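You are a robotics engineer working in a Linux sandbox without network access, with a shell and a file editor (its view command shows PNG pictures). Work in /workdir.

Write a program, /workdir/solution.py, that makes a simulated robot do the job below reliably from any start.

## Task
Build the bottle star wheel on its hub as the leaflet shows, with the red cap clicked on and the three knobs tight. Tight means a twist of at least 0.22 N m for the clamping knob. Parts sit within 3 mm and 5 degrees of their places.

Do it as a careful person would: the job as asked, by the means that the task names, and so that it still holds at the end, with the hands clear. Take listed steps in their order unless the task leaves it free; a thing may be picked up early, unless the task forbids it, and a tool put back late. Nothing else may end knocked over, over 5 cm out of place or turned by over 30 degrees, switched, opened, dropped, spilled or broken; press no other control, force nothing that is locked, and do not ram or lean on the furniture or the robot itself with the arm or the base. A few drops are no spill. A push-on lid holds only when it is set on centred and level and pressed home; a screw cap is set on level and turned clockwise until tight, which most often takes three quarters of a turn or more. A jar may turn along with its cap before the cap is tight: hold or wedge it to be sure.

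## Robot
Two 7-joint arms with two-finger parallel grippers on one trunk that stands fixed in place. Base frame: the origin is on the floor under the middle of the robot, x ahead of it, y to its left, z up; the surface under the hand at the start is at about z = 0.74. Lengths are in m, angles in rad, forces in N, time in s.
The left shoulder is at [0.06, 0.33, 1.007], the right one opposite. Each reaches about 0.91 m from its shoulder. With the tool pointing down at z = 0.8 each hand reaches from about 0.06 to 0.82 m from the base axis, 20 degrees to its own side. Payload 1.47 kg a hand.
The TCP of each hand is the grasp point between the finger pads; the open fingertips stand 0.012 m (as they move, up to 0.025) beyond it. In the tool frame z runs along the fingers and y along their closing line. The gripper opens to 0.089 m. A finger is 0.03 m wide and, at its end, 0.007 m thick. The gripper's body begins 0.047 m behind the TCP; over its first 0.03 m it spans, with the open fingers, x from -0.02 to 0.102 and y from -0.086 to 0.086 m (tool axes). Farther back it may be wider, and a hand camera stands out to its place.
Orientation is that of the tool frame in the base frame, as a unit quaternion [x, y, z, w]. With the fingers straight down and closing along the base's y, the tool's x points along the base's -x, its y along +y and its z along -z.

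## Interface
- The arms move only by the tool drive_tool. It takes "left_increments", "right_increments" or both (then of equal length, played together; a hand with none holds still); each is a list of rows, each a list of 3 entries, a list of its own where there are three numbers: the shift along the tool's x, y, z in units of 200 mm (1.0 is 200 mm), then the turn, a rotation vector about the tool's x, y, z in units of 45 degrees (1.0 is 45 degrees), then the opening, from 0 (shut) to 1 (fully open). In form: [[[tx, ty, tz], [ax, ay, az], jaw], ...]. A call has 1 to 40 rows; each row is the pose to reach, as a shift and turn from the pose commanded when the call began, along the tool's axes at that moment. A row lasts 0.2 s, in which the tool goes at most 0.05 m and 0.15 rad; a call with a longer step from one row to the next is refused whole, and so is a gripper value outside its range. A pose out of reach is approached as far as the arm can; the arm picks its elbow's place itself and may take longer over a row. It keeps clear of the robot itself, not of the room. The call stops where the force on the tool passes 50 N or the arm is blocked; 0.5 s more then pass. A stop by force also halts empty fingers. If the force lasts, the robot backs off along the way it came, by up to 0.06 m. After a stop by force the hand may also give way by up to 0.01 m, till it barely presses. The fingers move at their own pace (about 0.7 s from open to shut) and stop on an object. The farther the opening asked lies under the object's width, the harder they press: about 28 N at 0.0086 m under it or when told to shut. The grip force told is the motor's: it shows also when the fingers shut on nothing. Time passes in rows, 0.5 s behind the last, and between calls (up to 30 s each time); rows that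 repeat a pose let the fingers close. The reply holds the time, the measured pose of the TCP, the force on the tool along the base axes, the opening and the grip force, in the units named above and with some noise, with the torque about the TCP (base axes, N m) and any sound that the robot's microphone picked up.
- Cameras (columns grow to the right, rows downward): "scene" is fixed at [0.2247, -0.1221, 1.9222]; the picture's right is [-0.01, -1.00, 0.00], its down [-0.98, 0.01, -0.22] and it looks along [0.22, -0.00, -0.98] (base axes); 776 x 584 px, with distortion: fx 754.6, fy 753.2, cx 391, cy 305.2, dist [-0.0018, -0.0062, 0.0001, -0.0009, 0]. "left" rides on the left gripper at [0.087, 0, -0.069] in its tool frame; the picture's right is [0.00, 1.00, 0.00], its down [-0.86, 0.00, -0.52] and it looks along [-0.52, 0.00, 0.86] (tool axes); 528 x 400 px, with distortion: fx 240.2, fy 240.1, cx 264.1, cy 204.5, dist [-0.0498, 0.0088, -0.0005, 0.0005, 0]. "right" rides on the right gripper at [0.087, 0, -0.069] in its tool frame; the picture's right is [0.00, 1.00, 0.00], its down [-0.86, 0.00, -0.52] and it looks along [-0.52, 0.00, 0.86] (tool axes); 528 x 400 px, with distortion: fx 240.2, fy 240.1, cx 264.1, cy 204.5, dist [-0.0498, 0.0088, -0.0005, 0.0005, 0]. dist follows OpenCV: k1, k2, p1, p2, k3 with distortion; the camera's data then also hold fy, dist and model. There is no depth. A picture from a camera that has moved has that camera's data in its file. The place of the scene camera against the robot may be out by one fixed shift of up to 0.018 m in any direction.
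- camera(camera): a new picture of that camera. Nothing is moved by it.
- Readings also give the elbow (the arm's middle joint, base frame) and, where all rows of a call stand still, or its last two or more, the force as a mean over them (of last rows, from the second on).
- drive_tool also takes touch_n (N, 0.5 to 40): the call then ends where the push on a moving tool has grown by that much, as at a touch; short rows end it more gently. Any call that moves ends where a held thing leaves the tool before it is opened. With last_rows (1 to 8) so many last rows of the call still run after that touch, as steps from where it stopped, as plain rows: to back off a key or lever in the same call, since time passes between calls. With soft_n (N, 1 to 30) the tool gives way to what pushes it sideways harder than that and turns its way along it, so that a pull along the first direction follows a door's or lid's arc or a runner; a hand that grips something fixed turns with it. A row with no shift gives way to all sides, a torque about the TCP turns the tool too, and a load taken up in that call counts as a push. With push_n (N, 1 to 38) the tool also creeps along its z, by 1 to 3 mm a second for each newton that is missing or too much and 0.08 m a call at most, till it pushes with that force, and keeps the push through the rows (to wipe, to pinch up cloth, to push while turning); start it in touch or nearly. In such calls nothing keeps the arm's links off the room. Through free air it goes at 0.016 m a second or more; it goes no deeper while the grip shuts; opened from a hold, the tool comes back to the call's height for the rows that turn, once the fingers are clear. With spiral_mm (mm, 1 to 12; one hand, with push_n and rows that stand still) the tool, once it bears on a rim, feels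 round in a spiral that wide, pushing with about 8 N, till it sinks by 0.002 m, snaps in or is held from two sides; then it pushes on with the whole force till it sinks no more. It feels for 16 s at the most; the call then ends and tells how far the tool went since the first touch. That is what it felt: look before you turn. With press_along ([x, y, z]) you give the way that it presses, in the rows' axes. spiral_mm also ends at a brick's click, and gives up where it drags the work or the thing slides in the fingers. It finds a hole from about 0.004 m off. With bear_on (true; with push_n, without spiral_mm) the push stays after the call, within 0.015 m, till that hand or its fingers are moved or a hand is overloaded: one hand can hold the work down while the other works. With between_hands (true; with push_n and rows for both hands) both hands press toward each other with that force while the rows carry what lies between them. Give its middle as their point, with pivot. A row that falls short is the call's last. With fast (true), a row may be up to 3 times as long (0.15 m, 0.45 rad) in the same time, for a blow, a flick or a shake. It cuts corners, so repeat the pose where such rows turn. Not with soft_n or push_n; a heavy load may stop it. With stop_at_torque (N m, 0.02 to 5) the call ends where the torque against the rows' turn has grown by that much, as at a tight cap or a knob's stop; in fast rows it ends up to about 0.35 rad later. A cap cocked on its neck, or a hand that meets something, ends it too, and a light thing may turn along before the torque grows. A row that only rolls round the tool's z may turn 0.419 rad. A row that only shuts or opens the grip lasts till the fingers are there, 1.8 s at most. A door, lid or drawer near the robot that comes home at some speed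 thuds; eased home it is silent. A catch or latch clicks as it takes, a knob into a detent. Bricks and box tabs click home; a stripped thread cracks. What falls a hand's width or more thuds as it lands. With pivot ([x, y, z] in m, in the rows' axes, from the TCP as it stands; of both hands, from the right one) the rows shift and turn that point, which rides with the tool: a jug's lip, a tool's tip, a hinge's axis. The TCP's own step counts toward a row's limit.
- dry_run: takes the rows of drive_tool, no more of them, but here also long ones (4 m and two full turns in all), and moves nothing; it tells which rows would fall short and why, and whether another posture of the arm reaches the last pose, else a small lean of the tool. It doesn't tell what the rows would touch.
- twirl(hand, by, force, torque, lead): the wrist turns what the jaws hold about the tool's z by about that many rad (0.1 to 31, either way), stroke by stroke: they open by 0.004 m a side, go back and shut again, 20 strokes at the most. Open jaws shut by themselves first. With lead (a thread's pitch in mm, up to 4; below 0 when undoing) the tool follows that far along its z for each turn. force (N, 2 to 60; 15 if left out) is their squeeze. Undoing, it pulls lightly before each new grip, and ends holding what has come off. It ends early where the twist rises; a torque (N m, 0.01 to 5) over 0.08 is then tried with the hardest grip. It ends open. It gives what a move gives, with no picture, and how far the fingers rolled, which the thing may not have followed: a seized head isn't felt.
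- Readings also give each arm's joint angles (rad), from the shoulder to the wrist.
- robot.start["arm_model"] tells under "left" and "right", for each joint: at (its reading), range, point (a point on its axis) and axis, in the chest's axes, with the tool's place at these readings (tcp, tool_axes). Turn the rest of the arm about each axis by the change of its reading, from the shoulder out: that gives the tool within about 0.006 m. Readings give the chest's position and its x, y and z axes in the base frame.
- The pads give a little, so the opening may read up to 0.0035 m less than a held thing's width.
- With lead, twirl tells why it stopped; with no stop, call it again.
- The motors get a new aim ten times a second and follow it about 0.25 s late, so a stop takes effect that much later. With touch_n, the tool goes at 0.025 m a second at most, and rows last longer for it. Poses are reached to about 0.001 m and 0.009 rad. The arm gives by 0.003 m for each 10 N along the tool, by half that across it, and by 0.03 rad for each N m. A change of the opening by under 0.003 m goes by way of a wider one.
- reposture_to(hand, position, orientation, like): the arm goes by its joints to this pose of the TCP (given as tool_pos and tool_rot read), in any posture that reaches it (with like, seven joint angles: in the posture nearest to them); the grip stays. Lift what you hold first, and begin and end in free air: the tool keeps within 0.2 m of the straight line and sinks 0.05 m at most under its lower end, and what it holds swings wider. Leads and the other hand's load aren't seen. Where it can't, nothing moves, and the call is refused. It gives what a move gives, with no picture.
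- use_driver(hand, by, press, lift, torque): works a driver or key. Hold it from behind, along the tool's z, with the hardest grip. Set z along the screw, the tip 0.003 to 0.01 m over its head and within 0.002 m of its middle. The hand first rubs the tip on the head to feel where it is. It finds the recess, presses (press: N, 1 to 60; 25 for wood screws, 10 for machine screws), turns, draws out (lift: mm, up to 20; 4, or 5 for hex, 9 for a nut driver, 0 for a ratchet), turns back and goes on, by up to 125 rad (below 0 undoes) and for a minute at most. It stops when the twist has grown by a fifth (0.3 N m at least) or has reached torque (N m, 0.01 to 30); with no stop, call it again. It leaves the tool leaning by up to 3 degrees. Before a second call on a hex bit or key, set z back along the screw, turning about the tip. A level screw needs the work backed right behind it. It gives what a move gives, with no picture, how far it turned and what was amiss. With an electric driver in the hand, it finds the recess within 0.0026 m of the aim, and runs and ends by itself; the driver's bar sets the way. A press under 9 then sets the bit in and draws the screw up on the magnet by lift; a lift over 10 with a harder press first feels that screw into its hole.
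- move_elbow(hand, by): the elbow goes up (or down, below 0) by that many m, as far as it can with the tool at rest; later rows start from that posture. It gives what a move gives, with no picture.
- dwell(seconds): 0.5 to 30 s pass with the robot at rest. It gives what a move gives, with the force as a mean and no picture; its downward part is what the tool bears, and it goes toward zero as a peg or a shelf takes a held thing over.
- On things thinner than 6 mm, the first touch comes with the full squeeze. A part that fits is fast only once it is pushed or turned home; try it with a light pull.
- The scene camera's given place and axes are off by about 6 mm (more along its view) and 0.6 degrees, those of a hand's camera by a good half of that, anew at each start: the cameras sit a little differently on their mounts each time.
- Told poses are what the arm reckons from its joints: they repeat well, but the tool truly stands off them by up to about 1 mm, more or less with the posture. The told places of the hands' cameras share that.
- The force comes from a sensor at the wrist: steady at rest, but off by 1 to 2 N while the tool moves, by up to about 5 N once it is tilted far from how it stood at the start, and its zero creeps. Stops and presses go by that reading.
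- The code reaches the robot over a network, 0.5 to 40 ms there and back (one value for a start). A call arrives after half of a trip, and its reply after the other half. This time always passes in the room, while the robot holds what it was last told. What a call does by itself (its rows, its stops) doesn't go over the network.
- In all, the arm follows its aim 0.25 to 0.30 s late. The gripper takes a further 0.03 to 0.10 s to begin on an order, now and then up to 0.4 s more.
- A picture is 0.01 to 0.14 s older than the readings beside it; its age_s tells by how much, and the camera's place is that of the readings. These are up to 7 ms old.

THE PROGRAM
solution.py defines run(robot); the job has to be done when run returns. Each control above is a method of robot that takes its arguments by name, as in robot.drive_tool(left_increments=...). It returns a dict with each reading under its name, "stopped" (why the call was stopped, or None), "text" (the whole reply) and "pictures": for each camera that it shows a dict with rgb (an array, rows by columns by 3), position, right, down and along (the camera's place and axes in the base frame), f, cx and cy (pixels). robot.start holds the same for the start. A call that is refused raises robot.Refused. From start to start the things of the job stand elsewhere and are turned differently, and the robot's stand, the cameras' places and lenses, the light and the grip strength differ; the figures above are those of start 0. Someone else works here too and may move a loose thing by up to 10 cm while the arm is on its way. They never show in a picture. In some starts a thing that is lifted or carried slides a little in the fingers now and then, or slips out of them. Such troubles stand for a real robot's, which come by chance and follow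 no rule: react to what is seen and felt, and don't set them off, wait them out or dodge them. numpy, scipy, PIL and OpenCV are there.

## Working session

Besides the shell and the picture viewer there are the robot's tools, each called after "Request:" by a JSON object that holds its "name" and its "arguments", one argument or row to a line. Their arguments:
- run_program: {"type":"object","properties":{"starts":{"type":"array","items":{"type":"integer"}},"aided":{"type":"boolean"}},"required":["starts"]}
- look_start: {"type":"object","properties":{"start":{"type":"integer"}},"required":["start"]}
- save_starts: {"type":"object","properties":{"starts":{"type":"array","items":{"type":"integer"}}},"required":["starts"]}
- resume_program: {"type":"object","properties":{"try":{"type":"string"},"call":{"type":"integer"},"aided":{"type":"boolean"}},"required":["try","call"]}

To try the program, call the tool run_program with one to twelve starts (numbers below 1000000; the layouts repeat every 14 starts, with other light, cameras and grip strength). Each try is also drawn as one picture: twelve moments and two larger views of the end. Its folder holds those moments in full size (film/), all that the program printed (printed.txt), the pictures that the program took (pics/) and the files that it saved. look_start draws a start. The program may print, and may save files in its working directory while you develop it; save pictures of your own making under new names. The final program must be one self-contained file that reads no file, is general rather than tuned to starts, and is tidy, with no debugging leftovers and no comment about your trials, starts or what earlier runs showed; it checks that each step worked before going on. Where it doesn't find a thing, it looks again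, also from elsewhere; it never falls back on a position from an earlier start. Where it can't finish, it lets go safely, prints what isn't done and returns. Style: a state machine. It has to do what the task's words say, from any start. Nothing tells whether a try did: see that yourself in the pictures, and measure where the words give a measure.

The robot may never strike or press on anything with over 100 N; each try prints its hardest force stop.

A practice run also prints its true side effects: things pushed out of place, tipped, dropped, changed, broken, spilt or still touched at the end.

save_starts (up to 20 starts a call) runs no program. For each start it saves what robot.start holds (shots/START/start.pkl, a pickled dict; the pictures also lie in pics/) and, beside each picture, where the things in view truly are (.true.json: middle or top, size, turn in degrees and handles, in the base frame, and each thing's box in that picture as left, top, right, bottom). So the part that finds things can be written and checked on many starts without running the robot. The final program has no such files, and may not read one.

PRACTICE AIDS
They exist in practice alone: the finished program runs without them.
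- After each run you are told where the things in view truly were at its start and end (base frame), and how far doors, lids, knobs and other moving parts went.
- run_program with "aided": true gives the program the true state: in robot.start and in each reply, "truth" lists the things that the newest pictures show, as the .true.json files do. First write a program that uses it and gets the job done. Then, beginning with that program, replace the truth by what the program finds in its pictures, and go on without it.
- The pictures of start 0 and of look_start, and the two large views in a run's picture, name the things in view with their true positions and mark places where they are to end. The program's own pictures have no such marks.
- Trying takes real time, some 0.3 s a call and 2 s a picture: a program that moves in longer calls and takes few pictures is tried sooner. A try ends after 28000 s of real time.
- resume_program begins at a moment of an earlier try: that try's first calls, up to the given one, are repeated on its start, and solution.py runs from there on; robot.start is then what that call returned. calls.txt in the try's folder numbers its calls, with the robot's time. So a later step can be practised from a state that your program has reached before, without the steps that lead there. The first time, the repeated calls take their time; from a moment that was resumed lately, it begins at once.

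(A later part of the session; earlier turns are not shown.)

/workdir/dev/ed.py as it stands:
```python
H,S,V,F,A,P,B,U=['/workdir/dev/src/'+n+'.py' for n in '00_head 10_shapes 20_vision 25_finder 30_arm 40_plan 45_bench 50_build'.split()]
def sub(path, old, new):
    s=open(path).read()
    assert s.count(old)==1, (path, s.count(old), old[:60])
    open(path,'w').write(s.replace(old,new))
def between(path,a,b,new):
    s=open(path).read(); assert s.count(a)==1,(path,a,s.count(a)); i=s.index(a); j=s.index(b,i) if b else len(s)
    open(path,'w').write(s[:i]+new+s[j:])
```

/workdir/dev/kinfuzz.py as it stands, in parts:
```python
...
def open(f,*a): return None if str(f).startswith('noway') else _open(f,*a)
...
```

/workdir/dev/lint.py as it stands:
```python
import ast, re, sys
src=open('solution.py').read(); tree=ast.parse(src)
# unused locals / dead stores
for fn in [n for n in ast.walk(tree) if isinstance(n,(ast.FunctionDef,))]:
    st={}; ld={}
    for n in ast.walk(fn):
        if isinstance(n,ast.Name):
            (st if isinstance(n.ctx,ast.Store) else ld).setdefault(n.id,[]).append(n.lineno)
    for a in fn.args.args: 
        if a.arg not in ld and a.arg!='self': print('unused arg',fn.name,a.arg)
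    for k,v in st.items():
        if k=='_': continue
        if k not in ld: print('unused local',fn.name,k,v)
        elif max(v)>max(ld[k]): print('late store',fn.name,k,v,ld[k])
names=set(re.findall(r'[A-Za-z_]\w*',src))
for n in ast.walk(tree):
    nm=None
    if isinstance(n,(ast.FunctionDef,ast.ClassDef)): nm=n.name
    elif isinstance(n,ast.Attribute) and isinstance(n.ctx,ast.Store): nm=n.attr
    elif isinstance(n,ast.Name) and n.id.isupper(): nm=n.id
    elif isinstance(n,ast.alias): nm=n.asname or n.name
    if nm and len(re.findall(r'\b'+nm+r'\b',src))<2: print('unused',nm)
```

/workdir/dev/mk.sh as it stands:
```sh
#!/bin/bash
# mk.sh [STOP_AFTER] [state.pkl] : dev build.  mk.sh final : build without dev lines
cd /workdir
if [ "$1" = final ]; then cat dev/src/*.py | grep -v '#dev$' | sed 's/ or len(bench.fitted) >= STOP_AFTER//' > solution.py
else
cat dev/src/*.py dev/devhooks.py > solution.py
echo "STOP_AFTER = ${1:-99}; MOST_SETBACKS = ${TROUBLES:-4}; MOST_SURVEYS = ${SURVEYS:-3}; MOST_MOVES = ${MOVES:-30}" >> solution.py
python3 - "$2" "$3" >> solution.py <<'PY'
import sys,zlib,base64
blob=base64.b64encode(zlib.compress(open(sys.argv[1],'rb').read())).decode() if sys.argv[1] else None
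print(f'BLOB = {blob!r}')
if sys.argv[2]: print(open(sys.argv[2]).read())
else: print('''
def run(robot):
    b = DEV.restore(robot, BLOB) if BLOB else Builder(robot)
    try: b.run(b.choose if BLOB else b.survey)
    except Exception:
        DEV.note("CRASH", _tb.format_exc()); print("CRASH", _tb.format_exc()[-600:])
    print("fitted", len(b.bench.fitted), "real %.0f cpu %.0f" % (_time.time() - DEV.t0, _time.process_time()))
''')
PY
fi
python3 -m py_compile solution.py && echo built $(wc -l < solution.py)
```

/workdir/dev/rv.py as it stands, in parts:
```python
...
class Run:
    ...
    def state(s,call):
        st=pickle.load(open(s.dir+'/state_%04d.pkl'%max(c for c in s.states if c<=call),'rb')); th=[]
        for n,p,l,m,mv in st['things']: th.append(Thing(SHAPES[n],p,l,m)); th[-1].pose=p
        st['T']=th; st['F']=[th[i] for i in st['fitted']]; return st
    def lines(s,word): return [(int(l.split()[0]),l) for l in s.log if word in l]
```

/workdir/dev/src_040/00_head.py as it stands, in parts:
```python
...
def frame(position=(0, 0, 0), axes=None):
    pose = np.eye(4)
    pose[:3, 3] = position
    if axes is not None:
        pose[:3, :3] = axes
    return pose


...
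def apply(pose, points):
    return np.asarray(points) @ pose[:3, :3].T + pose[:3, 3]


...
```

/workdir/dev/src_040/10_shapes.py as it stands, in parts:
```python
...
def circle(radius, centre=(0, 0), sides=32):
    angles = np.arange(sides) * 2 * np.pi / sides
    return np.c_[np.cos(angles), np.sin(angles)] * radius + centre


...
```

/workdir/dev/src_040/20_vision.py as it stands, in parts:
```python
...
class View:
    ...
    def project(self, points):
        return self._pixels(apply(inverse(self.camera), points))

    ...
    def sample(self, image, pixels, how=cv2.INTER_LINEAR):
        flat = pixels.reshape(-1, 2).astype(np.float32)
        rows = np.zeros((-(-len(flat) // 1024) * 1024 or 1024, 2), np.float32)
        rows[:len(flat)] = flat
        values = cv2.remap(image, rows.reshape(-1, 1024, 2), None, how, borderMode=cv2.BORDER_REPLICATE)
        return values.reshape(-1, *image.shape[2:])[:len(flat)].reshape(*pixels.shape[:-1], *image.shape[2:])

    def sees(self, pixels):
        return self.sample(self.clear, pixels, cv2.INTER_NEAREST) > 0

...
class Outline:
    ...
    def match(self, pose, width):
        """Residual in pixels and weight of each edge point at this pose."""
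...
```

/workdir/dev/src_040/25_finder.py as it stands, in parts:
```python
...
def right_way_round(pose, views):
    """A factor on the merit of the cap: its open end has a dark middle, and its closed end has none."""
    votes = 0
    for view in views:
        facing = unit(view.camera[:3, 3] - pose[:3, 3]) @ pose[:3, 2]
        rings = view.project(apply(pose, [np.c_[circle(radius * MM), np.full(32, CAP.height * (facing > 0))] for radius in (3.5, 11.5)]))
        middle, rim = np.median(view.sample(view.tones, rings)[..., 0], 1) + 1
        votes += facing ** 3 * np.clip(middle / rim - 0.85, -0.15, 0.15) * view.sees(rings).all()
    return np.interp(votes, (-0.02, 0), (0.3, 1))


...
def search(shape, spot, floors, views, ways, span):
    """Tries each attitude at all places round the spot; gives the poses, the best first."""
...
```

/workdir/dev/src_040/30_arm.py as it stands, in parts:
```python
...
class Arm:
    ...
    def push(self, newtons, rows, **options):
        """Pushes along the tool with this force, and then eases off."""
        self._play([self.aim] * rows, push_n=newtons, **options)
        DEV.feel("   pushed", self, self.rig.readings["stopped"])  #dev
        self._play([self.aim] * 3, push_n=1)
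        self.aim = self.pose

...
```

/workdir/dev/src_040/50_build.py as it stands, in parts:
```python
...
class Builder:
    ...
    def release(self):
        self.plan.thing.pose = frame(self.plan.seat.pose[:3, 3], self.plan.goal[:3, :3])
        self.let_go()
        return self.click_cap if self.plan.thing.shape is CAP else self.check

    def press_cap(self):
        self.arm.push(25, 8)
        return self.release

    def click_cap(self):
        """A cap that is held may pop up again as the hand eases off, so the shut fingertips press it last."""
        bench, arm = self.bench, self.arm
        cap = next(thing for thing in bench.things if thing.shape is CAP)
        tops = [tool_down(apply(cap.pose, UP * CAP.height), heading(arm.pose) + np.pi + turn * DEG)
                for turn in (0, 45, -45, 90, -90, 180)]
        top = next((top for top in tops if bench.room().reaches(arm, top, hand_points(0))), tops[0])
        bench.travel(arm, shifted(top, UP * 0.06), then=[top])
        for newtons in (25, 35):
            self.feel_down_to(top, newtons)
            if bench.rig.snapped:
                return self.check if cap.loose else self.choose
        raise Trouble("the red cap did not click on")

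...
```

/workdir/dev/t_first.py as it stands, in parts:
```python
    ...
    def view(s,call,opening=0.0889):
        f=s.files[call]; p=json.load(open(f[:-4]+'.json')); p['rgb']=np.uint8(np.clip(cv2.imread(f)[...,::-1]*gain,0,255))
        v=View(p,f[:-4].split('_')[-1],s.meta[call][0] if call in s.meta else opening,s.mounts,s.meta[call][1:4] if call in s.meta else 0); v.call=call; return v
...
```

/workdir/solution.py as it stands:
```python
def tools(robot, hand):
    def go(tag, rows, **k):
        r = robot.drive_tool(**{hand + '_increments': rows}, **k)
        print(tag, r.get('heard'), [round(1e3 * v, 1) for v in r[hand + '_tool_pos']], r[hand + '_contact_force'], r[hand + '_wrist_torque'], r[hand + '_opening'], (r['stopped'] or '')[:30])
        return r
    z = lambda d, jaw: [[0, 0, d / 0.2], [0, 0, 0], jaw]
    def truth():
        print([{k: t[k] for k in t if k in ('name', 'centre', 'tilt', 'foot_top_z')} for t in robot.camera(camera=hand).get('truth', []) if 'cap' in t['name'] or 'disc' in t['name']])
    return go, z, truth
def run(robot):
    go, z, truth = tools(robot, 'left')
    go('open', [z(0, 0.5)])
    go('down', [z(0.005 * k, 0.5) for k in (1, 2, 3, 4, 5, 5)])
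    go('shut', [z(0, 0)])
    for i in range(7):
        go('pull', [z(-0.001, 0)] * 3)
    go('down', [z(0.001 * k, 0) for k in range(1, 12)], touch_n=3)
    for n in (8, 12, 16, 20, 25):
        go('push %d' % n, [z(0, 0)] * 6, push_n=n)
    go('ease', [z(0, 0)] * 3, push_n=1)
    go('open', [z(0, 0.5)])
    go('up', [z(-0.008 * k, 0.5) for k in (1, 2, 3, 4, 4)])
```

```bash
cd /workdir && sed -n 1,50p dev/replay.py; cat > dev/t_round.py <<'EOF'
_n=__name__; __name__='x'; exec(open('/workdir/dev/simplan.py').read())
import re
def ratios(v, pose):
    rings = v.project(apply(pose, [np.c_[circle(r * MM), np.full(32, CAP.height)] for r in (3.5, 11.5)]))
    if not v.sees(rings).all(): return None
    m, r = v.sample(v.tones, rings)[..., 0] + 1
    return np.median(m) / np.median(r), np.median(m) / np.percentile(r, 25), np.median(m) / np.percentile(r, 10)
out = {}
for d in sorted(glob.glob('/workdir/runs/0[234]*_start*/log.txt')):
    run = d.split('/')[-2]; lines = open(d).read().split('\n'); R = None
    for i, l in enumerate(lines):
        m = re.match(r'(\d+) \d+ PLAN \w+ red cap \[\s*([^\]]*)\]', l)
        if not m: continue
        p = np.array(m.group(2).split(), float)
        if p[4] > 10: continue
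        seen = next((x for x in lines[i:i + 8] if ' seen ' in x), None)
        if not seen: continue
        c = int(seen.split()[0]); ch = np.array(re.search(r'\[([^\]]*)\]', seen).group(1).split(), float)
        try:
            R = R or Run(run); R.mounts.update(R.state(c)['mounts'])
            pose = frame((p[:3] + ch[:3]) * 1e-3)
            rs = [ratios(R.view(k), pose) for k in (c - 2, c) if k in R.files]
        except Exception as e: continue
        print(run, c, ' | '.join('-' if r is None else '%.2f %.2f %.2f' % r for r in rs), flush=True)
EOF
timeout 550 python3 dev/t_round.py 2>&1 | tail -70
```

```text
# offline replay of the survey's finder on a run's sweep pictures
exec(open('/workdir/dev/rv.py').read())
import resource,re
def rss(): return resource.getrusage(resource.RUSAGE_SELF).ru_maxrss//1024
def nums(l): return [np.array(x.split(),float) for x in re.findall(r'\[([^\]]*)\]',l)]
def sweep_views(R):
    """sweep views with mounts and offsets from the log, and the hub"""
    first=R.lines(' large ')[0][0]; V=[R.view(c) for c in R.files if c<=first]
    for c,l in R.lines('calibrated'): R.mounts[l.split()[3]]=nudged(CAMERA,nums(l)[0]*1e-3)
    seen={l.split()[4]:nums(l)[0][:3]*1e-3 for c,l in R.lines('hub seen')}; hub=np.r_[np.mean(list(seen.values()),0)[:2],0.74]
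    for v in V: v.tool=shifted(v.tool,hub-seen.get(v.hand,hub))
    return V,Thing(HUB,upright(hub))
def large_of(V,hub):
    F=Finder(V,[hub]); things=[hub]
    for sh in (PLATE,PLATE,DISC,RAIL,TRAY,RISER,RISER):
        P,m=F.large(sh)
        if m>0.35: things.append(Thing(sh,P,sh not in FIXTURES,m)); F.explain(things[-1])
    return F,things
if __name__=='__main__':
  for name in sys.argv[1:]:
    R=Run(name); V,hub=sweep_views(R); t0=time.time(); F,things=large_of(V,hub)
    top,wall=F.ground(hub.middle)
    things+=F.gather(SMALL,cv2.dilate(np.uint8(top),round_brush(4))>0)
    print(name,rss(),'%.0fs'%(time.time()-t0),' '.join('%s:%.2f'%(t.shape.name[:3],t.merit) for t in things),flush=True)
    pickle.dump(([(t.shape.name,t.pose,t.loose,t.merit) for t in things],top,wall),open(f'/workdir/dev/cache/r_{name}.pkl','wb'))
020_start52 150 1.07 1.11 1.16 | 1.02 1.08 1.11
020_start52 554 1.00 1.03 1.05 | 0.92 1.17 1.20
021_start44 438 1.00 1.01 1.01 | 0.99 1.01 1.03
021_start63 535 0.83 1.04 1.08 | 0.82 1.08 1.11
021_start68 421 1.05 1.12 1.14 | 1.10 1.20 1.26
021_start68 438 1.07 1.11 1.14 | 1.09 1.21 1.26
021_start68 761 1.00 1.01 1.02 | 1.03 1.05 1.07
025_start70 487 0.93 1.06 1.09 | 1.02 1.06 1.11
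025_start71 479 1.05 1.07 1.08 | 1.04 1.13 1.22
025_start74 464 0.97 1.15 1.21 | 1.04 1.11 1.18
025_start79 454 1.00 1.01 1.02 | 0.81 1.19 1.23
025_start81 467 1.01 1.05 1.08 | 1.00 1.02 1.03
025_start82 587 0.96 1.01 1.05 | 0.94 1.06 1.38
025_start83 505 1.00 1.04 1.06 | 1.02 1.03 1.13
026_start17 732 1.05 1.09 1.10 | 0.98 1.03 1.06
026_start17 755 1.01 1.03 1.05 | 1.01 1.04 1.06
026_start19 675 1.00 1.04 1.05 | 1.02 1.03 1.03
026_start19 697 0.99 1.02 1.03 | 0.90 1.23 1.30
026_start21 658 0.78 1.07 1.11 | 0.68 1.09 1.21
026_start21 680 0.99 1.01 1.01 | 1.02 1.05 1.06
026_start22 590 - | 1.00 1.04 1.04
026_start22 677 0.28 0.29 0.30 | 0.25 0.25 0.26
026_start22 719 0.19 0.20 0.20 | 0.21 0.22 0.22
026_start22 723 0.32 0.32 0.34 | 0.31 0.31 0.34
026_start22 777 0.13 0.13 0.13 | 0.19 0.20 0.21
026_start22 833 0.20 0.21 0.21 | 0.15 0.16 0.17
026_start22 885 0.27 0.28 0.28 | 0.24 0.24 0.25
026_start22 942 0.32 0.33 0.34 | 0.27 0.27 0.29
026_start22 996 0.34 0.35 0.35 | 0.38 0.40 0.40
026_start22 1028 0.28 0.29 0.30 | 0.24 0.25 0.26
026_start22 1081 0.15 0.16 0.16 | 0.22 0.22 0.23
026_start22 1085 0.33 0.33 0.33 | 0.38 0.38 0.38
026_start22 1139 0.21 0.21 0.22 | 0.33 0.39 0.44
026_start22 1198 0.22 0.23 0.23 | 0.15 0.16 0.17
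026_start22 1251 0.21 0.21 0.21 | 0.15 0.16 0.16
026_start22 1300 0.33 0.34 0.37 | 0.31 0.36 0.41
026_start22 1349 0.32 0.33 0.36 | 0.28 0.32 0.36
026_start22 1399 0.24 0.24 0.24 | 0.23 0.24 0.24
026_start22 1454 0.32 0.32 0.33 | 0.27 0.27 0.27
026_start22 1505 0.36 0.36 0.36 | 0.40 0.41 0.41
026_start22 1509 0.24 0.24 0.24 | 0.16 0.17 0.17
026_start22 1562 0.24 0.24 0.24 | 0.15 0.15 0.16
026_start22 1612 0.32 0.33 0.36 | 0.30 0.35 0.41
026_start22 1665 0.27 0.27 0.28 | 0.38 0.39 0.40
026_start22 1718 0.23 0.23 0.24 | 0.22 0.23 0.23
026_start22 1771 0.32 0.32 0.35 | 0.29 0.33 0.38
026_start22 1821 0.32 0.34 0.36 | 0.30 0.35 0.39
026_start24 154 1.06 1.12 1.14 | 1.08 1.16 1.20
026_start24 635 1.00 1.01 1.04 | 1.02 1.12 1.16
027_start86 453 - | 1.03 1.10 1.11
027_start87 514 1.03 1.09 1.13 | 1.00 1.01 1.06
027_start89 426 1.01 1.01 1.02 | 0.83 1.13 1.19
027_start90 720 1.01 1.02 1.04 | 1.01 1.04 1.05
027_start92 468 1.02 1.05 1.11 | 1.00 1.01 1.02
027_start94 158 1.02 1.10 1.14 | 0.92 0.99 1.14
027_start94 501 0.98 1.02 1.03 | 1.02 1.04 1.11
032_start510 535 1.15 1.23 1.28 | 1.00 1.13 1.21
032_start531 529 0.99 1.02 1.04 | 0.81 0.95 1.08
032_start531 542 1.03 1.08 1.09 | 1.11 1.20 1.24
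032_start534 447 1.01 1.02 1.03 | 1.00 1.01 1.02
032_start543 498 1.03 1.07 1.09 | 1.07 1.09 1.11
032_start563 499 1.00 1.11 1.21 | 0.96 0.98 1.08
032_start574 578 1.00 1.03 1.04 | 1.02 1.08 1.09
032_start578 480 1.07 1.09 1.09 | 1.00 1.05 1.11
040_start105 474 0.80 1.07 1.10 | 0.73 1.31 1.43
040_start105 487 0.85 1.04 1.06 | 0.84 1.04 1.06
040_start147 483 0.71 1.09 1.18 | 0.66 1.06 1.21
040_start147 496 0.83 1.10 1.13 | 0.68 1.12 1.16
040_start147 510 1.01 1.06 1.09 | 0.95 1.10 1.18
040_start152 563 1.01 1.02 1.04 | 1.04 1.06 1.12
```

```bash
cd /workdir && python3 - <<'EOF'
exec(open('dev/ed.py').read())
sub(F, """        middle, rim = np.median(view.sample(view.tones, rings)[..., 0], 1) + 1
        votes += facing ** 3 * np.clip(middle / rim - 0.85, -0.15, 0.15) * view.sees(rings).all()""",
"""        middle, rim = view.sample(view.tones, rings)[..., 0] + 1
        contrast = np.median(middle) / np.percentile(rim, 25)     # a shadow on the middle also crosses the rim
        votes += facing ** 3 * np.clip(contrast - 0.8, -0.15, 0.15) * view.sees(rings).all()""")
sub(U, "return self.click_cap if self.plan.thing.shape is CAP else self.check", "return self.click_cap if self.plan.thing.shape is CAP and not self.bench.rig.snapped else self.check")
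sub(U, "self.arm.push(25, 8)", "self.arm.push(18, 8)")
sub(U, '"""A cap that is held may pop up again as the hand eases off, so the shut fingertips press it last."""', '"""The cap was not heard to snap on, or it has popped up again: the shut fingertips press it home."""')
sub(U, "for newtons in (25, 35):", "for newtons in (18, 30):")
EOF
for r in 040_start147 040_start105; do grep "PLAN\| seen " runs/$r/log.txt | awk '/PLAN/{n=$5" "$6; next} {print n, $0}' | grep -v "hub seen" | sed 's/seen \[[^]]*\]//' | cut -c1-70 | awk '{printf "%s; ", $0} END {print ""}'; done; cat runs/036_start147/printed.txt runs/034_start105/printed.txt
```

```text
spacer [437.2 136 276    0.471 [0.47]; spacer [471.4 153 301    0.574 [0.62]; knob [647.6 170 325    0.46 [0.43]; knob [647.8 174 332    0.41 [0.48]; star plate 196 397    0.759 [0.78]; spacer [ 224 457    0.549 [0.58]; spacer [408.6 247 489    0.669 [0.69]; spacer [286.9 268 517    0.509 [0.56]; star plate 292 555    0.777 [0.77]; pad [391.2 317 602    0.708 [0.67]; pad [284.9 335 627    0.706 [0.61]; pad [393.7 356 656    0.689 [0.61]; pad [537.1 380 692    0.78 [0.69]; pad [366.2 402 723    0.71 [0.71]; pad [391.1 421 754    0.717 [0.67]; pad [ 438 778    0.759 [0.72]; clamp disc 462 816    0.709 [0.53 0.53 0.55 0.68 0.55 0.53]; red cap 483 842    0.224 [0.8]; red cap 496 867    0.224 [0.79]; red cap 510 895    0.767 [0.8]; washer [330.3 538 937    0.608 [0.63]; washer [330.2 561 967    0.646 [0.64]; washer [330.1 583 993    0.573 [0.61]; knob [388. 601 1013    0.659 [0.62]; knob [ 637 1221    0.668 [0.62]; knob [ 678 1441    0.453 [0.49]; knob [ 698 1490    0.489 [0.5]; 
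spacer [436.2 135 251    0.659 [0.63]; spacer [470.4 152 276    0.73 [0.76]; knob [646.9 169 298    0.505 [0.47]; knob [646.9 173 305    0.528 [0.58]; star plate 195 349    0.747 [0.77]; spacer [408. 227 412    0.612 [0.6]; spacer [ 245 439    0.568 [0.63]; spacer [286. 266 468    0.544 [0.59]; star plate 290 506    0.785 [0.79]; pad [390.4 315 553    0.76 [0.76]; pad [284.1 333 578    0.769 [0.68]; pad [392.8 350 603    0.739 [0.66]; pad [536.3 372 636    0.755 [0.69]; pad [365.5 393 666    0.745 [0.7]; pad [390.1 414 698    0.703 [0.66]; pad [ 431 722    0.792 [0.73]; clamp disc 455 761    0.747 [0.6 0.59 0.59 0.6 0.75 0.75]; red cap 474 786    0.236 [0.82]; red cap 487 803    0.605 [0.82]; washer [329.2 516 842    0.644 [0.65]; washer [329.2 534 865    0.661 [0.65]; washer [329.2 556 890    0.695 [0.72]; knob [387. 574 910    0.55 [0.56]; knob [ 610 1116    0.655 [0.67]; knob [ 650 1325    0.565 [0.61]; knob [ 669 1366    0.599 [0.6]; 
Setback: the pad is not where it was.
Setback: the red cap is not where it was.
Setback: the red cap is not where it was.
The star wheel is built.
Setback: the pad is not where it was.
Setback: the red cap is not where it was.
The star wheel is built.
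```

```bash
cd /workdir && diff <(cut -d' ' -f1,4 runs/036_start147/calls.txt) <(cut -d' ' -f1,4 runs/040_start147/calls.txt) | head -8; grep -n "camera" runs/036_start147/calls.txt | sed -n '95,150p' | awk '{printf "%s@%s ", $1, $2}'; echo; grep "PLAN.* pad" runs/040_start147/log.txt | cut -c1-150
```

```text
70,85c70,85
< 70 drive_tool
< 71 camera
< 72 drive_tool
< 73 camera
< 74 drive_tool
< 75 camera
< 76 drive_tool
295:295@564.7 297:297@566.3 302:302@576.4 304:304@582.3 308:308@595.8 315:315@604.3 317:317@608.1 319:319@609.7 324:324@616.7 327:327@622.3 333:333@630.5 335:335@634.3 337:337@635.9 342:342@642.1 344:344@645.6 354:354@658.2 356:356@663.0 358:358@664.6 363:363@671.0 365:365@674.4 375:375@686.5 380:380@698.0 382:382@699.6 387:387@705.8 389:389@711.3 395:395@719.4 397:397@724.0 399:399@725.6 404:404@731.8 406:406@739.5 416:416@751.6 418:418@760.6 420:420@762.2 425:425@768.0 427:427@772.5 431:431@781.0 435:435@798.4 437:437@800.0 442:442@806.5 444:444@811.6 450:450@818.0 452:452@822.5 454:454@824.0 459:459@831.1 461:461@836.0 468:468@845.3 473:473@858.6 475:475@860.2 480:480@866.8 482:482@870.9 491:491@880.6 493:493@883.7 495:495@885.2 500:500@890.3 502:502@894.2 504:504@898.1 
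313 596 PLAN right pad [391.2 129.9 739.8 118.1 0.1] -> [590.6 -15.2 775.5 30. 0. ] seat w 7.5 droop 0 tool [ 388.3 135.3 822.1 -151.9 179.9] tilt 0.0
331 622 PLAN right pad [284.9 15.4 740.2 43. 0.1] -> [530.1 19.8 775.5 90. 0. ] seat w 7.5 droop 0 tool [289.3 19.6 822.4 133. 179.9] tilt 0.00849
352 650 PLAN right pad [393.7 186.4 739.6 146. 0. ] -> [469.6 -15.1 775.5 150. 0. ] seat w 7.5 droop 0 tool [388.7 189.8 821.9 56. 180. ] tilt -0.0017
373 678 PLAN left pad [537.1 388.4 739.8 -27.9 0. ] -> [ 469.5 -85. 775.5 -150. 0. ] seat w 7.5 droop 0 tool [542.5 385.6 822.1 62.1 180. ] tilt -0.03
397 716 PLAN left pad [366.2 455.6 739.7 115.1 0. ] -> [ 530. -120. 775.5 -90. 0. ] seat w 7.5 droop 0 tool [363.6 461.1 822. 25.1 180. ] tilt 0.0237
416 746 PLAN left pad [391.1 232. 751.7 179.7 85.5] -> [ 426. 112. 740. -122.7 0. ] table w 15.8 droop 0 tool [ 371.9 187.1 783.1 -122.7 153.3] tilt -
434 771 PLAN left pad [ 426. 112. 740. -123.3 0.2] -> [590.6 -85.1 775.5 -30. 0. ] seat w 7.5 droop 0 tool [422.8 107.2 822.2 -33.3 179.8] tilt 0.0638
```

```bash
cd /workdir && for r in 036_start147 034_start105; do echo $r; awk '$4=="camera"{printf "%s ", $1}' runs/$r/calls.txt | cut -d' ' -f58-190; done; ls runs/036_start147/pics | grep -c png
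```

```text
036_start147
153 155 160 162 168 170 172 174 176 181 184 191 193 197 199 204 206 210 220 223 226 228 230 232 237 240 250 252 254 259 261 268 271 273 278 280 290 295 297 302 304 308 315 317 319 324 327 333 335 337 342 344 354 356 358 363 365 375 380 382 387 389 395 397 399 404 406 416 418 420 425 427 431 435 437 442 444 450 452 454 459 461 468 473 475 480 482 491 493 495 500 502 504 506 508 513 515 517 521 523 528 530 542 544 546 551 554 561 565 568 570 575 577 584 588 590 592 597 599 602 606 608 610 615 617 641 643 648 650 681 683 689 692
034_start105
152 154 159 161 167 170 172 177 179 187 189 193 195 200 202 206 216 219 222 224 226 228 233 235 244 246 248 253 255 265 267 269 274 276 286 289 291 296 298 302 312 314 316 321 324 334 336 338 343 345 351 353 355 360 362 368 373 375 380 382 392 395 397 402 404 411 413 415 420 422 426 430 432 437 439 445 447 449 454 456 466 471 473 478 480 487 489 491 496 498 500 502 504 509 511 519 521 523 528 530 537 541 543 545 550 552 555 559 561 563 568 570 577 581 583 585 590 592 623 625 630 632 660 662 667 670 676 679 681 686 689 
198
```

```bash
cd /workdir && dev/mk.sh final && python3 dev/lint.py | grep unused; grep -n "DEV\|_pickle\|STOP_AFTER\|_tb" solution.py; awk 'length>140' solution.py | wc -l; rm -rf dev/src_040; cp -r dev/src dev/src_043; cp solution.py dev/final_043.py
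```

```text
built 2298
unused local explain covered [803, 811]
unused local explain plain [803, 812]
unused local explain taken [803, 805]
0
```

Request:
{"name": "run_program", "arguments": {
  "starts": [154,155,156,157,158,159,160]
}}

```text
start 154: the program ran to its end; ended at 1963 s after 911 calls; force stops 0; side effects: none; picture: runs/043_start154/film.png
truly, at the start (base frame, m): star plate middle [0.575, 0.12, 0.764], turned -82.0 degrees; star plate middle [0.563, -0.515, 0.759], turned 3.0 degrees; pocket pad middle [0.294, 0.261, 0.775], turned 25.0 degrees; pocket pad middle [0.412, 0.122, 0.775], turned 61.0 degrees; pocket pad middle [0.662, -0.117, 0.775], turned -179.0 degrees; pocket pad middle [0.379, 0.335, 0.775], turned -129.0 degrees; pocket pad middle [0.534, 0.349, 0.775], turned 40.0 degrees; pocket pad middle [0.338, 0.136, 0.764], turned -10.0 degrees; spacer middle [0.412, -0.121, 0.755], turned 177.0 degrees; brass washer middle [0.33, -0.067, 0.759], turned -90.0 degrees; spacer middle [0.433, -0.279, 0.755], turned 146.0 degrees; brass washer middle [0.33, -0.12, 0.759], turned -90.0 degrees; spacer middle [0.42, -0.042, 0.755], turned -51.0 degrees; brass washer middle [0.33, -0.173, 0.759], turned -90.0 degrees; clamp disc middle [0.408, -0.548, 0.75], turned -76.0 degrees; clamping knob middle [0.638, -0.048, 0.76], turned -178.0 degrees
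truly, at the end (base frame, m): star plate middle [0.53, -0.149, 0.781], turned -90.0 degrees; star plate middle [0.53, -0.149, 0.823], turned -90.0 degrees; pocket pad middle [0.531, -0.079, 0.81], turned 90.0 degrees; pocket pad middle [0.591, -0.114, 0.81], turned 30.0 degrees; pocket pad middle [0.59, -0.185, 0.81], turned -30.0 degrees; pocket pad middle [0.469, -0.185, 0.81], turned -150.0 degrees; pocket pad middle [0.469, -0.114, 0.81], turned 150.0 degrees; pocket pad middle [0.53, -0.219, 0.81], turned -90.0 degrees; spacer middle [0.509, -0.186, 0.802], turned 159.0 degrees; brass washer middle [0.509, -0.186, 0.836], turned -92.0 degrees; brass washer middle [0.509, -0.114, 0.836], turned -82.0 degrees; spacer middle [0.509, -0.113, 0.802], turned 175.0 degrees; brass washer middle [0.572, -0.149, 0.836], turned -122.0 degrees; clamp disc middle [0.53, -0.15, 0.839], turned -90.0 degrees; clamping knob middle [0.572, -0.15, 0.858], turned 153.0 degrees; clamping knob middle [0.509, -0.113, 0.858], turned 147.0 degrees
Setback: the right arm did not arrive: stopped in row 12 (right hand): the held thing left the tool; the commanded pose is now the measured one.
Setback: the star plate was held up or lost on its way.
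The star wheel is built.

start 155: the program ran to its end; ended at 1594 s after 689 calls; force stops 0; side effects: none; picture: runs/043_start155/film.png
truly, at the start (base frame, m): star plate middle [0.575, 0.02, 0.764], turned -82.0 degrees; star plate middle [0.542, -0.529, 0.764], turned -46.0 degrees; pocket pad middle [0.498, 0.167, 0.775], turned -73.0 degrees; pocket pad middle [0.289, 0.141, 0.775], turned -51.0 degrees; pocket pad middle [0.506, 0.237, 0.775], turned 55.0 degrees; pocket pad middle [0.427, 0.241, 0.775], turned 1.0 degrees; pocket pad middle [0.382, 0.011, 0.75], turned 3.0 degrees; pocket pad middle [0.372, 0.329, 0.775], turned -5.0 degrees; spacer middle [0.419, -0.097, 0.755], turned 15.0 degrees; brass washer middle [0.33, -0.167, 0.759], turned -90.0 degrees; spacer middle [0.383, 0.091, 0.759], turned -2.0 degrees; brass washer middle [0.33, -0.22, 0.759], turned -90.0 degrees; spacer middle [0.544, -0.141, 0.755], turned 161.0 degrees; brass washer middle [0.33, -0.273, 0.759], turned -90.0 degrees; clamp disc middle [0.474, -0.637, 0.75], turned -120.0 degrees; clamping knob middle [0.408, -0.182, 0.76], turned -34.0 degrees
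truly, at the end (base frame, m): star plate middle [0.531, -0.25, 0.781], turned -90.0 degrees; star plate middle [0.53, -0.25, 0.823], turned -30.0 degrees; pocket pad middle [0.531, -0.18, 0.81], turned 90.0 degrees; pocket pad middle [0.47, -0.214, 0.81], turned 150.0 degrees; pocket pad middle [0.591, -0.285, 0.81], turned -30.0 degrees; spacer middle [0.509, -0.213, 0.802], turned 12.0 degrees; brass washer middle [0.509, -0.286, 0.836], turned -101.0 degrees; clamping knob middle [0.572, -0.25, 0.858], turned -90.0 degrees
The star wheel is built.

start 156: the program ran to its end; ended at 1478 s after 662 calls; force stops 0; side effects: none; picture: runs/043_start156/film.png
truly, at the start (base frame, m): star plate middle [0.575, 0.22, 0.764], turned -82.0 degrees; star plate middle [0.577, -0.253, 0.762], turned 175.0 degrees; pocket pad middle [0.519, 0.428, 0.775], turned -29.0 degrees; pocket pad middle [0.394, 0.126, 0.775], turned -5.0 degrees; pocket pad middle [0.521, 0.042, 0.775], turned 18.0 degrees; pocket pad middle [0.465, 0.286, 0.751], turned 52.0 degrees; pocket pad middle [0.421, 0.457, 0.775], turned 107.0 degrees; pocket pad middle [0.415, 0.082, 0.775], turned -113.0 degrees; spacer middle [0.385, 0.203, 0.755], turned 87.0 degrees; brass washer middle [0.33, 0.033, 0.759], turned -90.0 degrees; spacer middle [0.295, 0.156, 0.755], turned -125.0 degrees; brass washer middle [0.33, -0.02, 0.759], turned -90.0 degrees; spacer middle [0.415, -0.265, 0.755], turned 146.0 degrees; brass washer middle [0.33, -0.073, 0.759], turned -90.0 degrees; clamp disc middle [0.517, -0.57, 0.75], turned -28.0 degrees; clamping knob middle [0.406, -0.05, 0.76], turned -68.0 degrees
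truly, at the end (base frame, m): star plate middle [0.53, -0.05, 0.823], turned -90.0 degrees; star plate middle [0.53, -0.05, 0.781], turned -150.0 degrees; pocket pad middle [0.47, -0.085, 0.81], turned -150.0 degrees; pocket pad middle [0.47, -0.015, 0.81], turned 150.0 degrees; pocket pad middle [0.53, 0.02, 0.81], turned 91.0 degrees; pocket pad middle [0.591, -0.085, 0.81], turned -29.0 degrees; pocket pad middle [0.53, -0.12, 0.81], turned -91.0 degrees; pocket pad middle [0.591, -0.015, 0.81], turned 30.0 degrees; brass washer middle [0.509, -0.087, 0.836], turned -121.0 degrees; brass washer middle [0.509, -0.014, 0.836], turned -81.0 degrees; brass washer middle [0.572, -0.05, 0.836], turned -88.0 degrees; clamp disc middle [0.53, -0.05, 0.839], turned -30.0 degrees; clamping knob middle [0.509, -0.013, 0.858], turned -93.0 degrees; clamping knob middle [0.572, -0.05, 0.858], turned 31.0 degrees; clamping knob middle [0.509, -0.086, 0.858], turned -155.0 degrees; shaft cap middle [0.53, -0.05, 0.858], turned 120.0 degrees
Setback: the washer is not where it was.
The star wheel is built.

start 157: the program ran to its end; ended at 1579 s after 709 calls; force stops 0; side effects: none; picture: runs/043_start157/film.png
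truly, at the start (base frame, m): star plate middle [0.575, 0.12, 0.764], turned -82.0 degrees; star plate middle [0.503, -0.609, 0.75], turned 90.0 degrees; pocket pad middle [0.297, 0.277, 0.775], turned 116.0 degrees; pocket pad middle [0.378, 0.434, 0.775], turned -157.0 degrees; pocket pad middle [0.426, -0.071, 0.775], turned -72.0 degrees; pocket pad middle [0.598, 0.384, 0.775], turned -171.0 degrees; pocket pad middle [0.586, 0.281, 0.775], turned 94.0 degrees; pocket pad middle [0.435, -0.029, 0.775], turned 99.0 degrees; spacer middle [0.587, 0.325, 0.755], turned 10.0 degrees; brass washer middle [0.33, -0.067, 0.759], turned -90.0 degrees; spacer middle [0.484, -0.216, 0.765], turned 177.0 degrees; brass washer middle [0.33, -0.12, 0.759], turned -90.0 degrees; spacer middle [0.487, -0.038, 0.755], turned -102.0 degrees; brass washer middle [0.33, -0.173, 0.759], turned -90.0 degrees; clamp disc middle [0.402, -0.568, 0.75], turned -103.0 degrees; clamping knob middle [0.387, -0.377, 0.76], turned -103.0 degrees
truly, at the end (base frame, m): star plate middle [0.53, -0.15, 0.781], turned -90.0 degrees; star plate middle [0.53, -0.15, 0.823], turned 150.0 degrees; pocket pad middle [0.469, -0.116, 0.81], turned 150.0 degrees; pocket pad middle [0.591, -0.185, 0.81], turned -30.0 degrees; pocket pad middle [0.529, -0.08, 0.81], turned 90.0 degrees; pocket pad middle [0.531, -0.22, 0.81], turned -90.0 degrees; pocket pad middle [0.469, -0.185, 0.81], turned -150.0 degrees; pocket pad middle [0.59, -0.115, 0.81], turned 30.0 degrees; brass washer middle [0.509, -0.187, 0.836], turned -97.0 degrees; brass washer middle [0.509, -0.114, 0.836], turned -60.0 degrees; brass washer middle [0.572, -0.15, 0.836], turned -89.0 degrees; clamp disc middle [0.53, -0.15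, 0.839], turned -90.0 degrees; clamping knob middle [0.509, -0.186, 0.858], turned -157.0 degrees; clamping knob middle [0.509, -0.114, 0.858], turned -154.0 degrees; clamping knob middle [0.572, -0.15, 0.858], turned 89.0 degrees; shaft cap middle [0.53, -0.15, 0.858], turned -128.0 degrees
Setback: the star plate is not where it was.
The star wheel is built.

start 158: the program ran to its end; ended at 1457 s after 651 calls; force stops 0; side effects: none; picture: runs/043_start158/film.png
truly, at the start (base frame, m): star plate middle [0.575, 0.12, 0.764], turned -82.0 degrees; star plate middle [0.554, -0.357, 0.762], turned 156.0 degrees; pocket pad middle [0.539, 0.294, 0.775], turned -9.0 degrees; pocket pad middle [0.276, 0.056, 0.775], turned -72.0 degrees; pocket pad middle [0.295, 0.195, 0.775], turned -23.0 degrees; pocket pad middle [0.473, 0.351, 0.775], turned 63.0 degrees; pocket pad middle [0.443, -0.033, 0.775], turned -78.0 degrees; pocket pad middle [0.391, -0.154, 0.775], turned -161.0 degrees; spacer middle [0.545, -0.034, 0.755], turned -157.0 degrees; brass washer middle [0.33, -0.067, 0.759], turned -90.0 degrees; spacer middle [0.351, 0.083, 0.763], turned -115.0 degrees; brass washer middle [0.33, -0.12, 0.759], turned -90.0 degrees; spacer middle [0.402, 0.073, 0.755], turned -63.0 degrees; brass washer middle [0.33, -0.173, 0.759], turned -90.0 degrees; clamp disc middle [0.378, -0.633, 0.75], turned -176.0 degrees; clamping knob middle [0.433, -0.09, 0.76], turned 153.0 degrees
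truly, at the end (base frame, m): star plate middle [0.53, -0.15, 0.823], turned -90.0 degrees; star plate middle [0.53, -0.15, 0.781], turned 150.0 degrees; pocket pad middle [0.531, -0.22, 0.81], turned -90.0 degrees; pocket pad middle [0.469, -0.116, 0.81], turned 151.0 degrees; pocket pad middle [0.47, -0.186, 0.81], turned -150.0 degrees; pocket pad middle [0.591, -0.185, 0.81], turned -30.0 degrees; pocket pad middle [0.53, -0.08, 0.81], turned 90.0 degrees; pocket pad middle [0.591, -0.115, 0.81], turned 30.0 degrees; brass washer middle [0.509, -0.186, 0.836], turned -33.0 degrees; brass washer middle [0.572, -0.15, 0.836], turned -97.0 degrees; clamp disc middle [0.53, -0.151, 0.839], turned -150.0 degrees; clamping knob middle [0.509, -0.114, 0.858], turned 144.0 degrees; clamping knob middle [0.572, -0.15, 0.858], turned -92.0 degrees; clamping knob middle [0.509, -0.186, 0.858], turned 83.0 degrees; shaft cap middle [0.53, -0.15, 0.858], turned 53.0 degrees
The star wheel is built.

start 159: the program ran to its end; ended at 1516 s after 659 calls; force stops 0; side effects: none; picture: runs/043_start159/film.png
truly, at the start (base frame, m): star plate middle [0.625, 0.27, 0.764], turned -82.0 degrees; star plate middle [0.659, -0.353, 0.759], turned -92.0 degrees; pocket pad middle [0.438, 0.549, 0.775], turned -11.0 degrees; pocket pad middle [0.43, 0.245, 0.775], turned 135.0 degrees; pocket pad middle [0.447, -0.016, 0.775], turned -165.0 degrees; pocket pad middle [0.434, 0.193, 0.775], turned 8.0 degrees; pocket pad middle [0.576, 0.47, 0.775], turned -144.0 degrees; pocket pad middle [0.578, 0.417, 0.775], turned 58.0 degrees; spacer middle [0.437, 0.095, 0.755], turned -74.0 degrees; brass washer middle [0.38, 0.083, 0.759], turned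 -90.0 degrees; spacer middle [0.501, 0.431, 0.755], turned 166.0 degrees; brass washer middle [0.38, 0.03, 0.759], turned -90.0 degrees; spacer middle [0.483, 0.098, 0.755], turned 118.0 degrees; brass washer middle [0.38, -0.023, 0.759], turned -90.0 degrees; clamp disc middle [0.417, -0.393, 0.75], turned -18.0 degrees; clamping knob middle [0.335, -0.061, 0.76], turned -13.0 degrees
truly, at the end (base frame, m): star plate middle [0.58, 0.0, 0.781], turned -90.0 degrees; star plate middle [0.58, 0.0, 0.823], turned -30.0 degrees; pocket pad middle [0.641, -0.034, 0.81], turned -29.0 degrees; pocket pad middle [0.52, -0.035, 0.81], turned -150.0 degrees; pocket pad middle [0.579, 0.07, 0.81], turned 91.0 degrees; pocket pad middle [0.519, 0.035, 0.81], turned 150.0 degrees; pocket pad middle [0.581, -0.07, 0.81], turned -89.0 degrees; pocket pad middle [0.641, 0.035, 0.81], turned 30.0 degrees; spacer middle [0.559, 0.037, 0.802], turned -80.0 degrees; brass washer middle [0.559, -0.036, 0.836], turned -88.0 degrees; brass washer middle [0.559, 0.037, 0.836], turned -91.0 degrees; brass washer middle [0.622, 0.0, 0.836], turned -91.0 degrees; clamp disc middle [0.58, 0.0, 0.839], turned -30.0 degrees; clamping knob middle [0.559, 0.037, 0.858], turned -33.0 degrees; clamping knob middle [0.559, -0.036, 0.858], turned 28.0 degrees; clamping knob middle [0.622, 0.0, 0.858], turned 85.0 degrees
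The star wheel is built.

start 160: the program ran to its end; ended at 1824 s after 850 calls; force stops 0; side effects: none; picture: runs/043_start160/film.png
truly, at the start (base frame, m): star plate middle [0.582, -0.01, 0.759], turned 163.0 degrees; star plate middle [0.556, -0.514, 0.761], turned -38.0 degrees; pocket pad middle [0.496, 0.156, 0.775], turned -7.0 degrees; pocket pad middle [0.587, 0.227, 0.775], turned -35.0 degrees; pocket pad middle [0.331, 0.186, 0.775], turned 143.0 degrees; pocket pad middle [0.584, 0.285, 0.775], turned -102.0 degrees; pocket pad middle [0.582, 0.163, 0.775], turned 169.0 degrees; pocket pad middle [0.471, 0.301, 0.775], turned -178.0 degrees; spacer middle [0.412, 0.201, 0.759], turned -116.0 degrees; brass washer middle [0.38, -0.117, 0.759], turned -90.0 degrees; spacer middle [0.434, -0.297, 0.749], turned 90.0 degrees; brass washer middle [0.38, -0.17, 0.759], turned -90.0 degrees; spacer middle [0.461, -0.288, 0.755], turned 18.0 degrees; brass washer middle [0.38, -0.223, 0.759], turned -90.0 degrees; clamp disc middle [0.435, -0.61, 0.75], turned -85.0 degrees; clamping knob middle [0.336, -0.345, 0.76], turned -102.0 degrees
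truly, at the end (base frame, m): star plate middle [0.581, -0.2, 0.781], turned 150.0 degrees; star plate middle [0.581, -0.2, 0.823], turned -30.0 degrees; pocket pad middle [0.52, -0.235, 0.81], turned -149.0 degrees; pocket pad middle [0.52, -0.164, 0.81], turned 150.0 degrees; pocket pad middle [0.642, -0.166, 0.81], turned 30.0 degrees; pocket pad middle [0.581, -0.27, 0.81], turned -90.0 degrees; pocket pad middle [0.581, -0.13, 0.81], turned 90.0 degrees; pocket pad middle [0.641, -0.235, 0.81], turned -30.0 degrees; brass washer middle [0.559, -0.236, 0.836], turned -101.0 degrees; brass washer middle [0.559, -0.164, 0.836], turned -86.0 degrees; brass washer middle [0.623, -0.2, 0.836], turned -69.0 degrees; clamp disc middle [0.581, -0.2, 0.839], turned -90.0 degrees; clamping knob middle [0.559, -0.163, 0.858], turned -152.0 degrees; clamping knob middle [0.559, -0.236, 0.858], turned -151.0 degrees; clamping knob middle [0.622, -0.2, 0.858], turned -27.0 degrees; shaft cap middle [0.58, -0.2, 0.858], turned -99.0 degrees
Setback: the knob is not where it was.
Setback: the right arm did not arrive: there is no way there.
Setback: the right arm did not arrive: there is no way there.
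Setback: the left arm did not arrive: stopped in row 7 (left hand): the held thing left the tool; the commanded pose is now the measured one.
The star wheel is built.
```

```bash
cd /workdir; cat dev/ends.py; python3 dev/ends.py 'runs/043_start*'
```

```text
import sys,glob,cv2,numpy as np
tiles=[]
for run in sorted(glob.glob(sys.argv[1]), key=lambda p:int(p.split('start')[-1])):
    f=sorted(glob.glob(run+'/film/*.png'))[-1]; im=cv2.imread(f)
    hsv=cv2.cvtColor(im,cv2.COLOR_BGR2HSV); m=((hsv[...,0]>6)&(hsv[...,0]<14)&(hsv[...,1]>170)&(hsv[...,2]>120)).astype(np.float32)
    b=cv2.GaussianBlur(m,(0,0),im.shape[1]/30); y,x=np.unravel_index(b.argmax(),b.shape); r=im.shape[1]//8
    c=cv2.resize(im[max(0,y-r-r//5):y+r-r//5,max(0,x-r):x+r],(260,260),interpolation=cv2.INTER_CUBIC)
    p=sorted(glob.glob(run+'/pics/*.png'), key=lambda p:int(p.split('/')[-1].split('_')[0]))[-1]
    d=cv2.resize(cv2.imread(p),(343,260),interpolation=cv2.INTER_AREA)
    t=np.hstack([c,d]); cv2.putText(t,run.split('start')[-1],(4,20),0,0.7,(0,255,255),2); tiles.append(t)
if len(tiles)%2: tiles.append(0*tiles[0])
cv2.imwrite('view/ends.png',np.vstack([np.hstack(tiles[i:i+2]) for i in range(0,len(tiles),2)]))
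```

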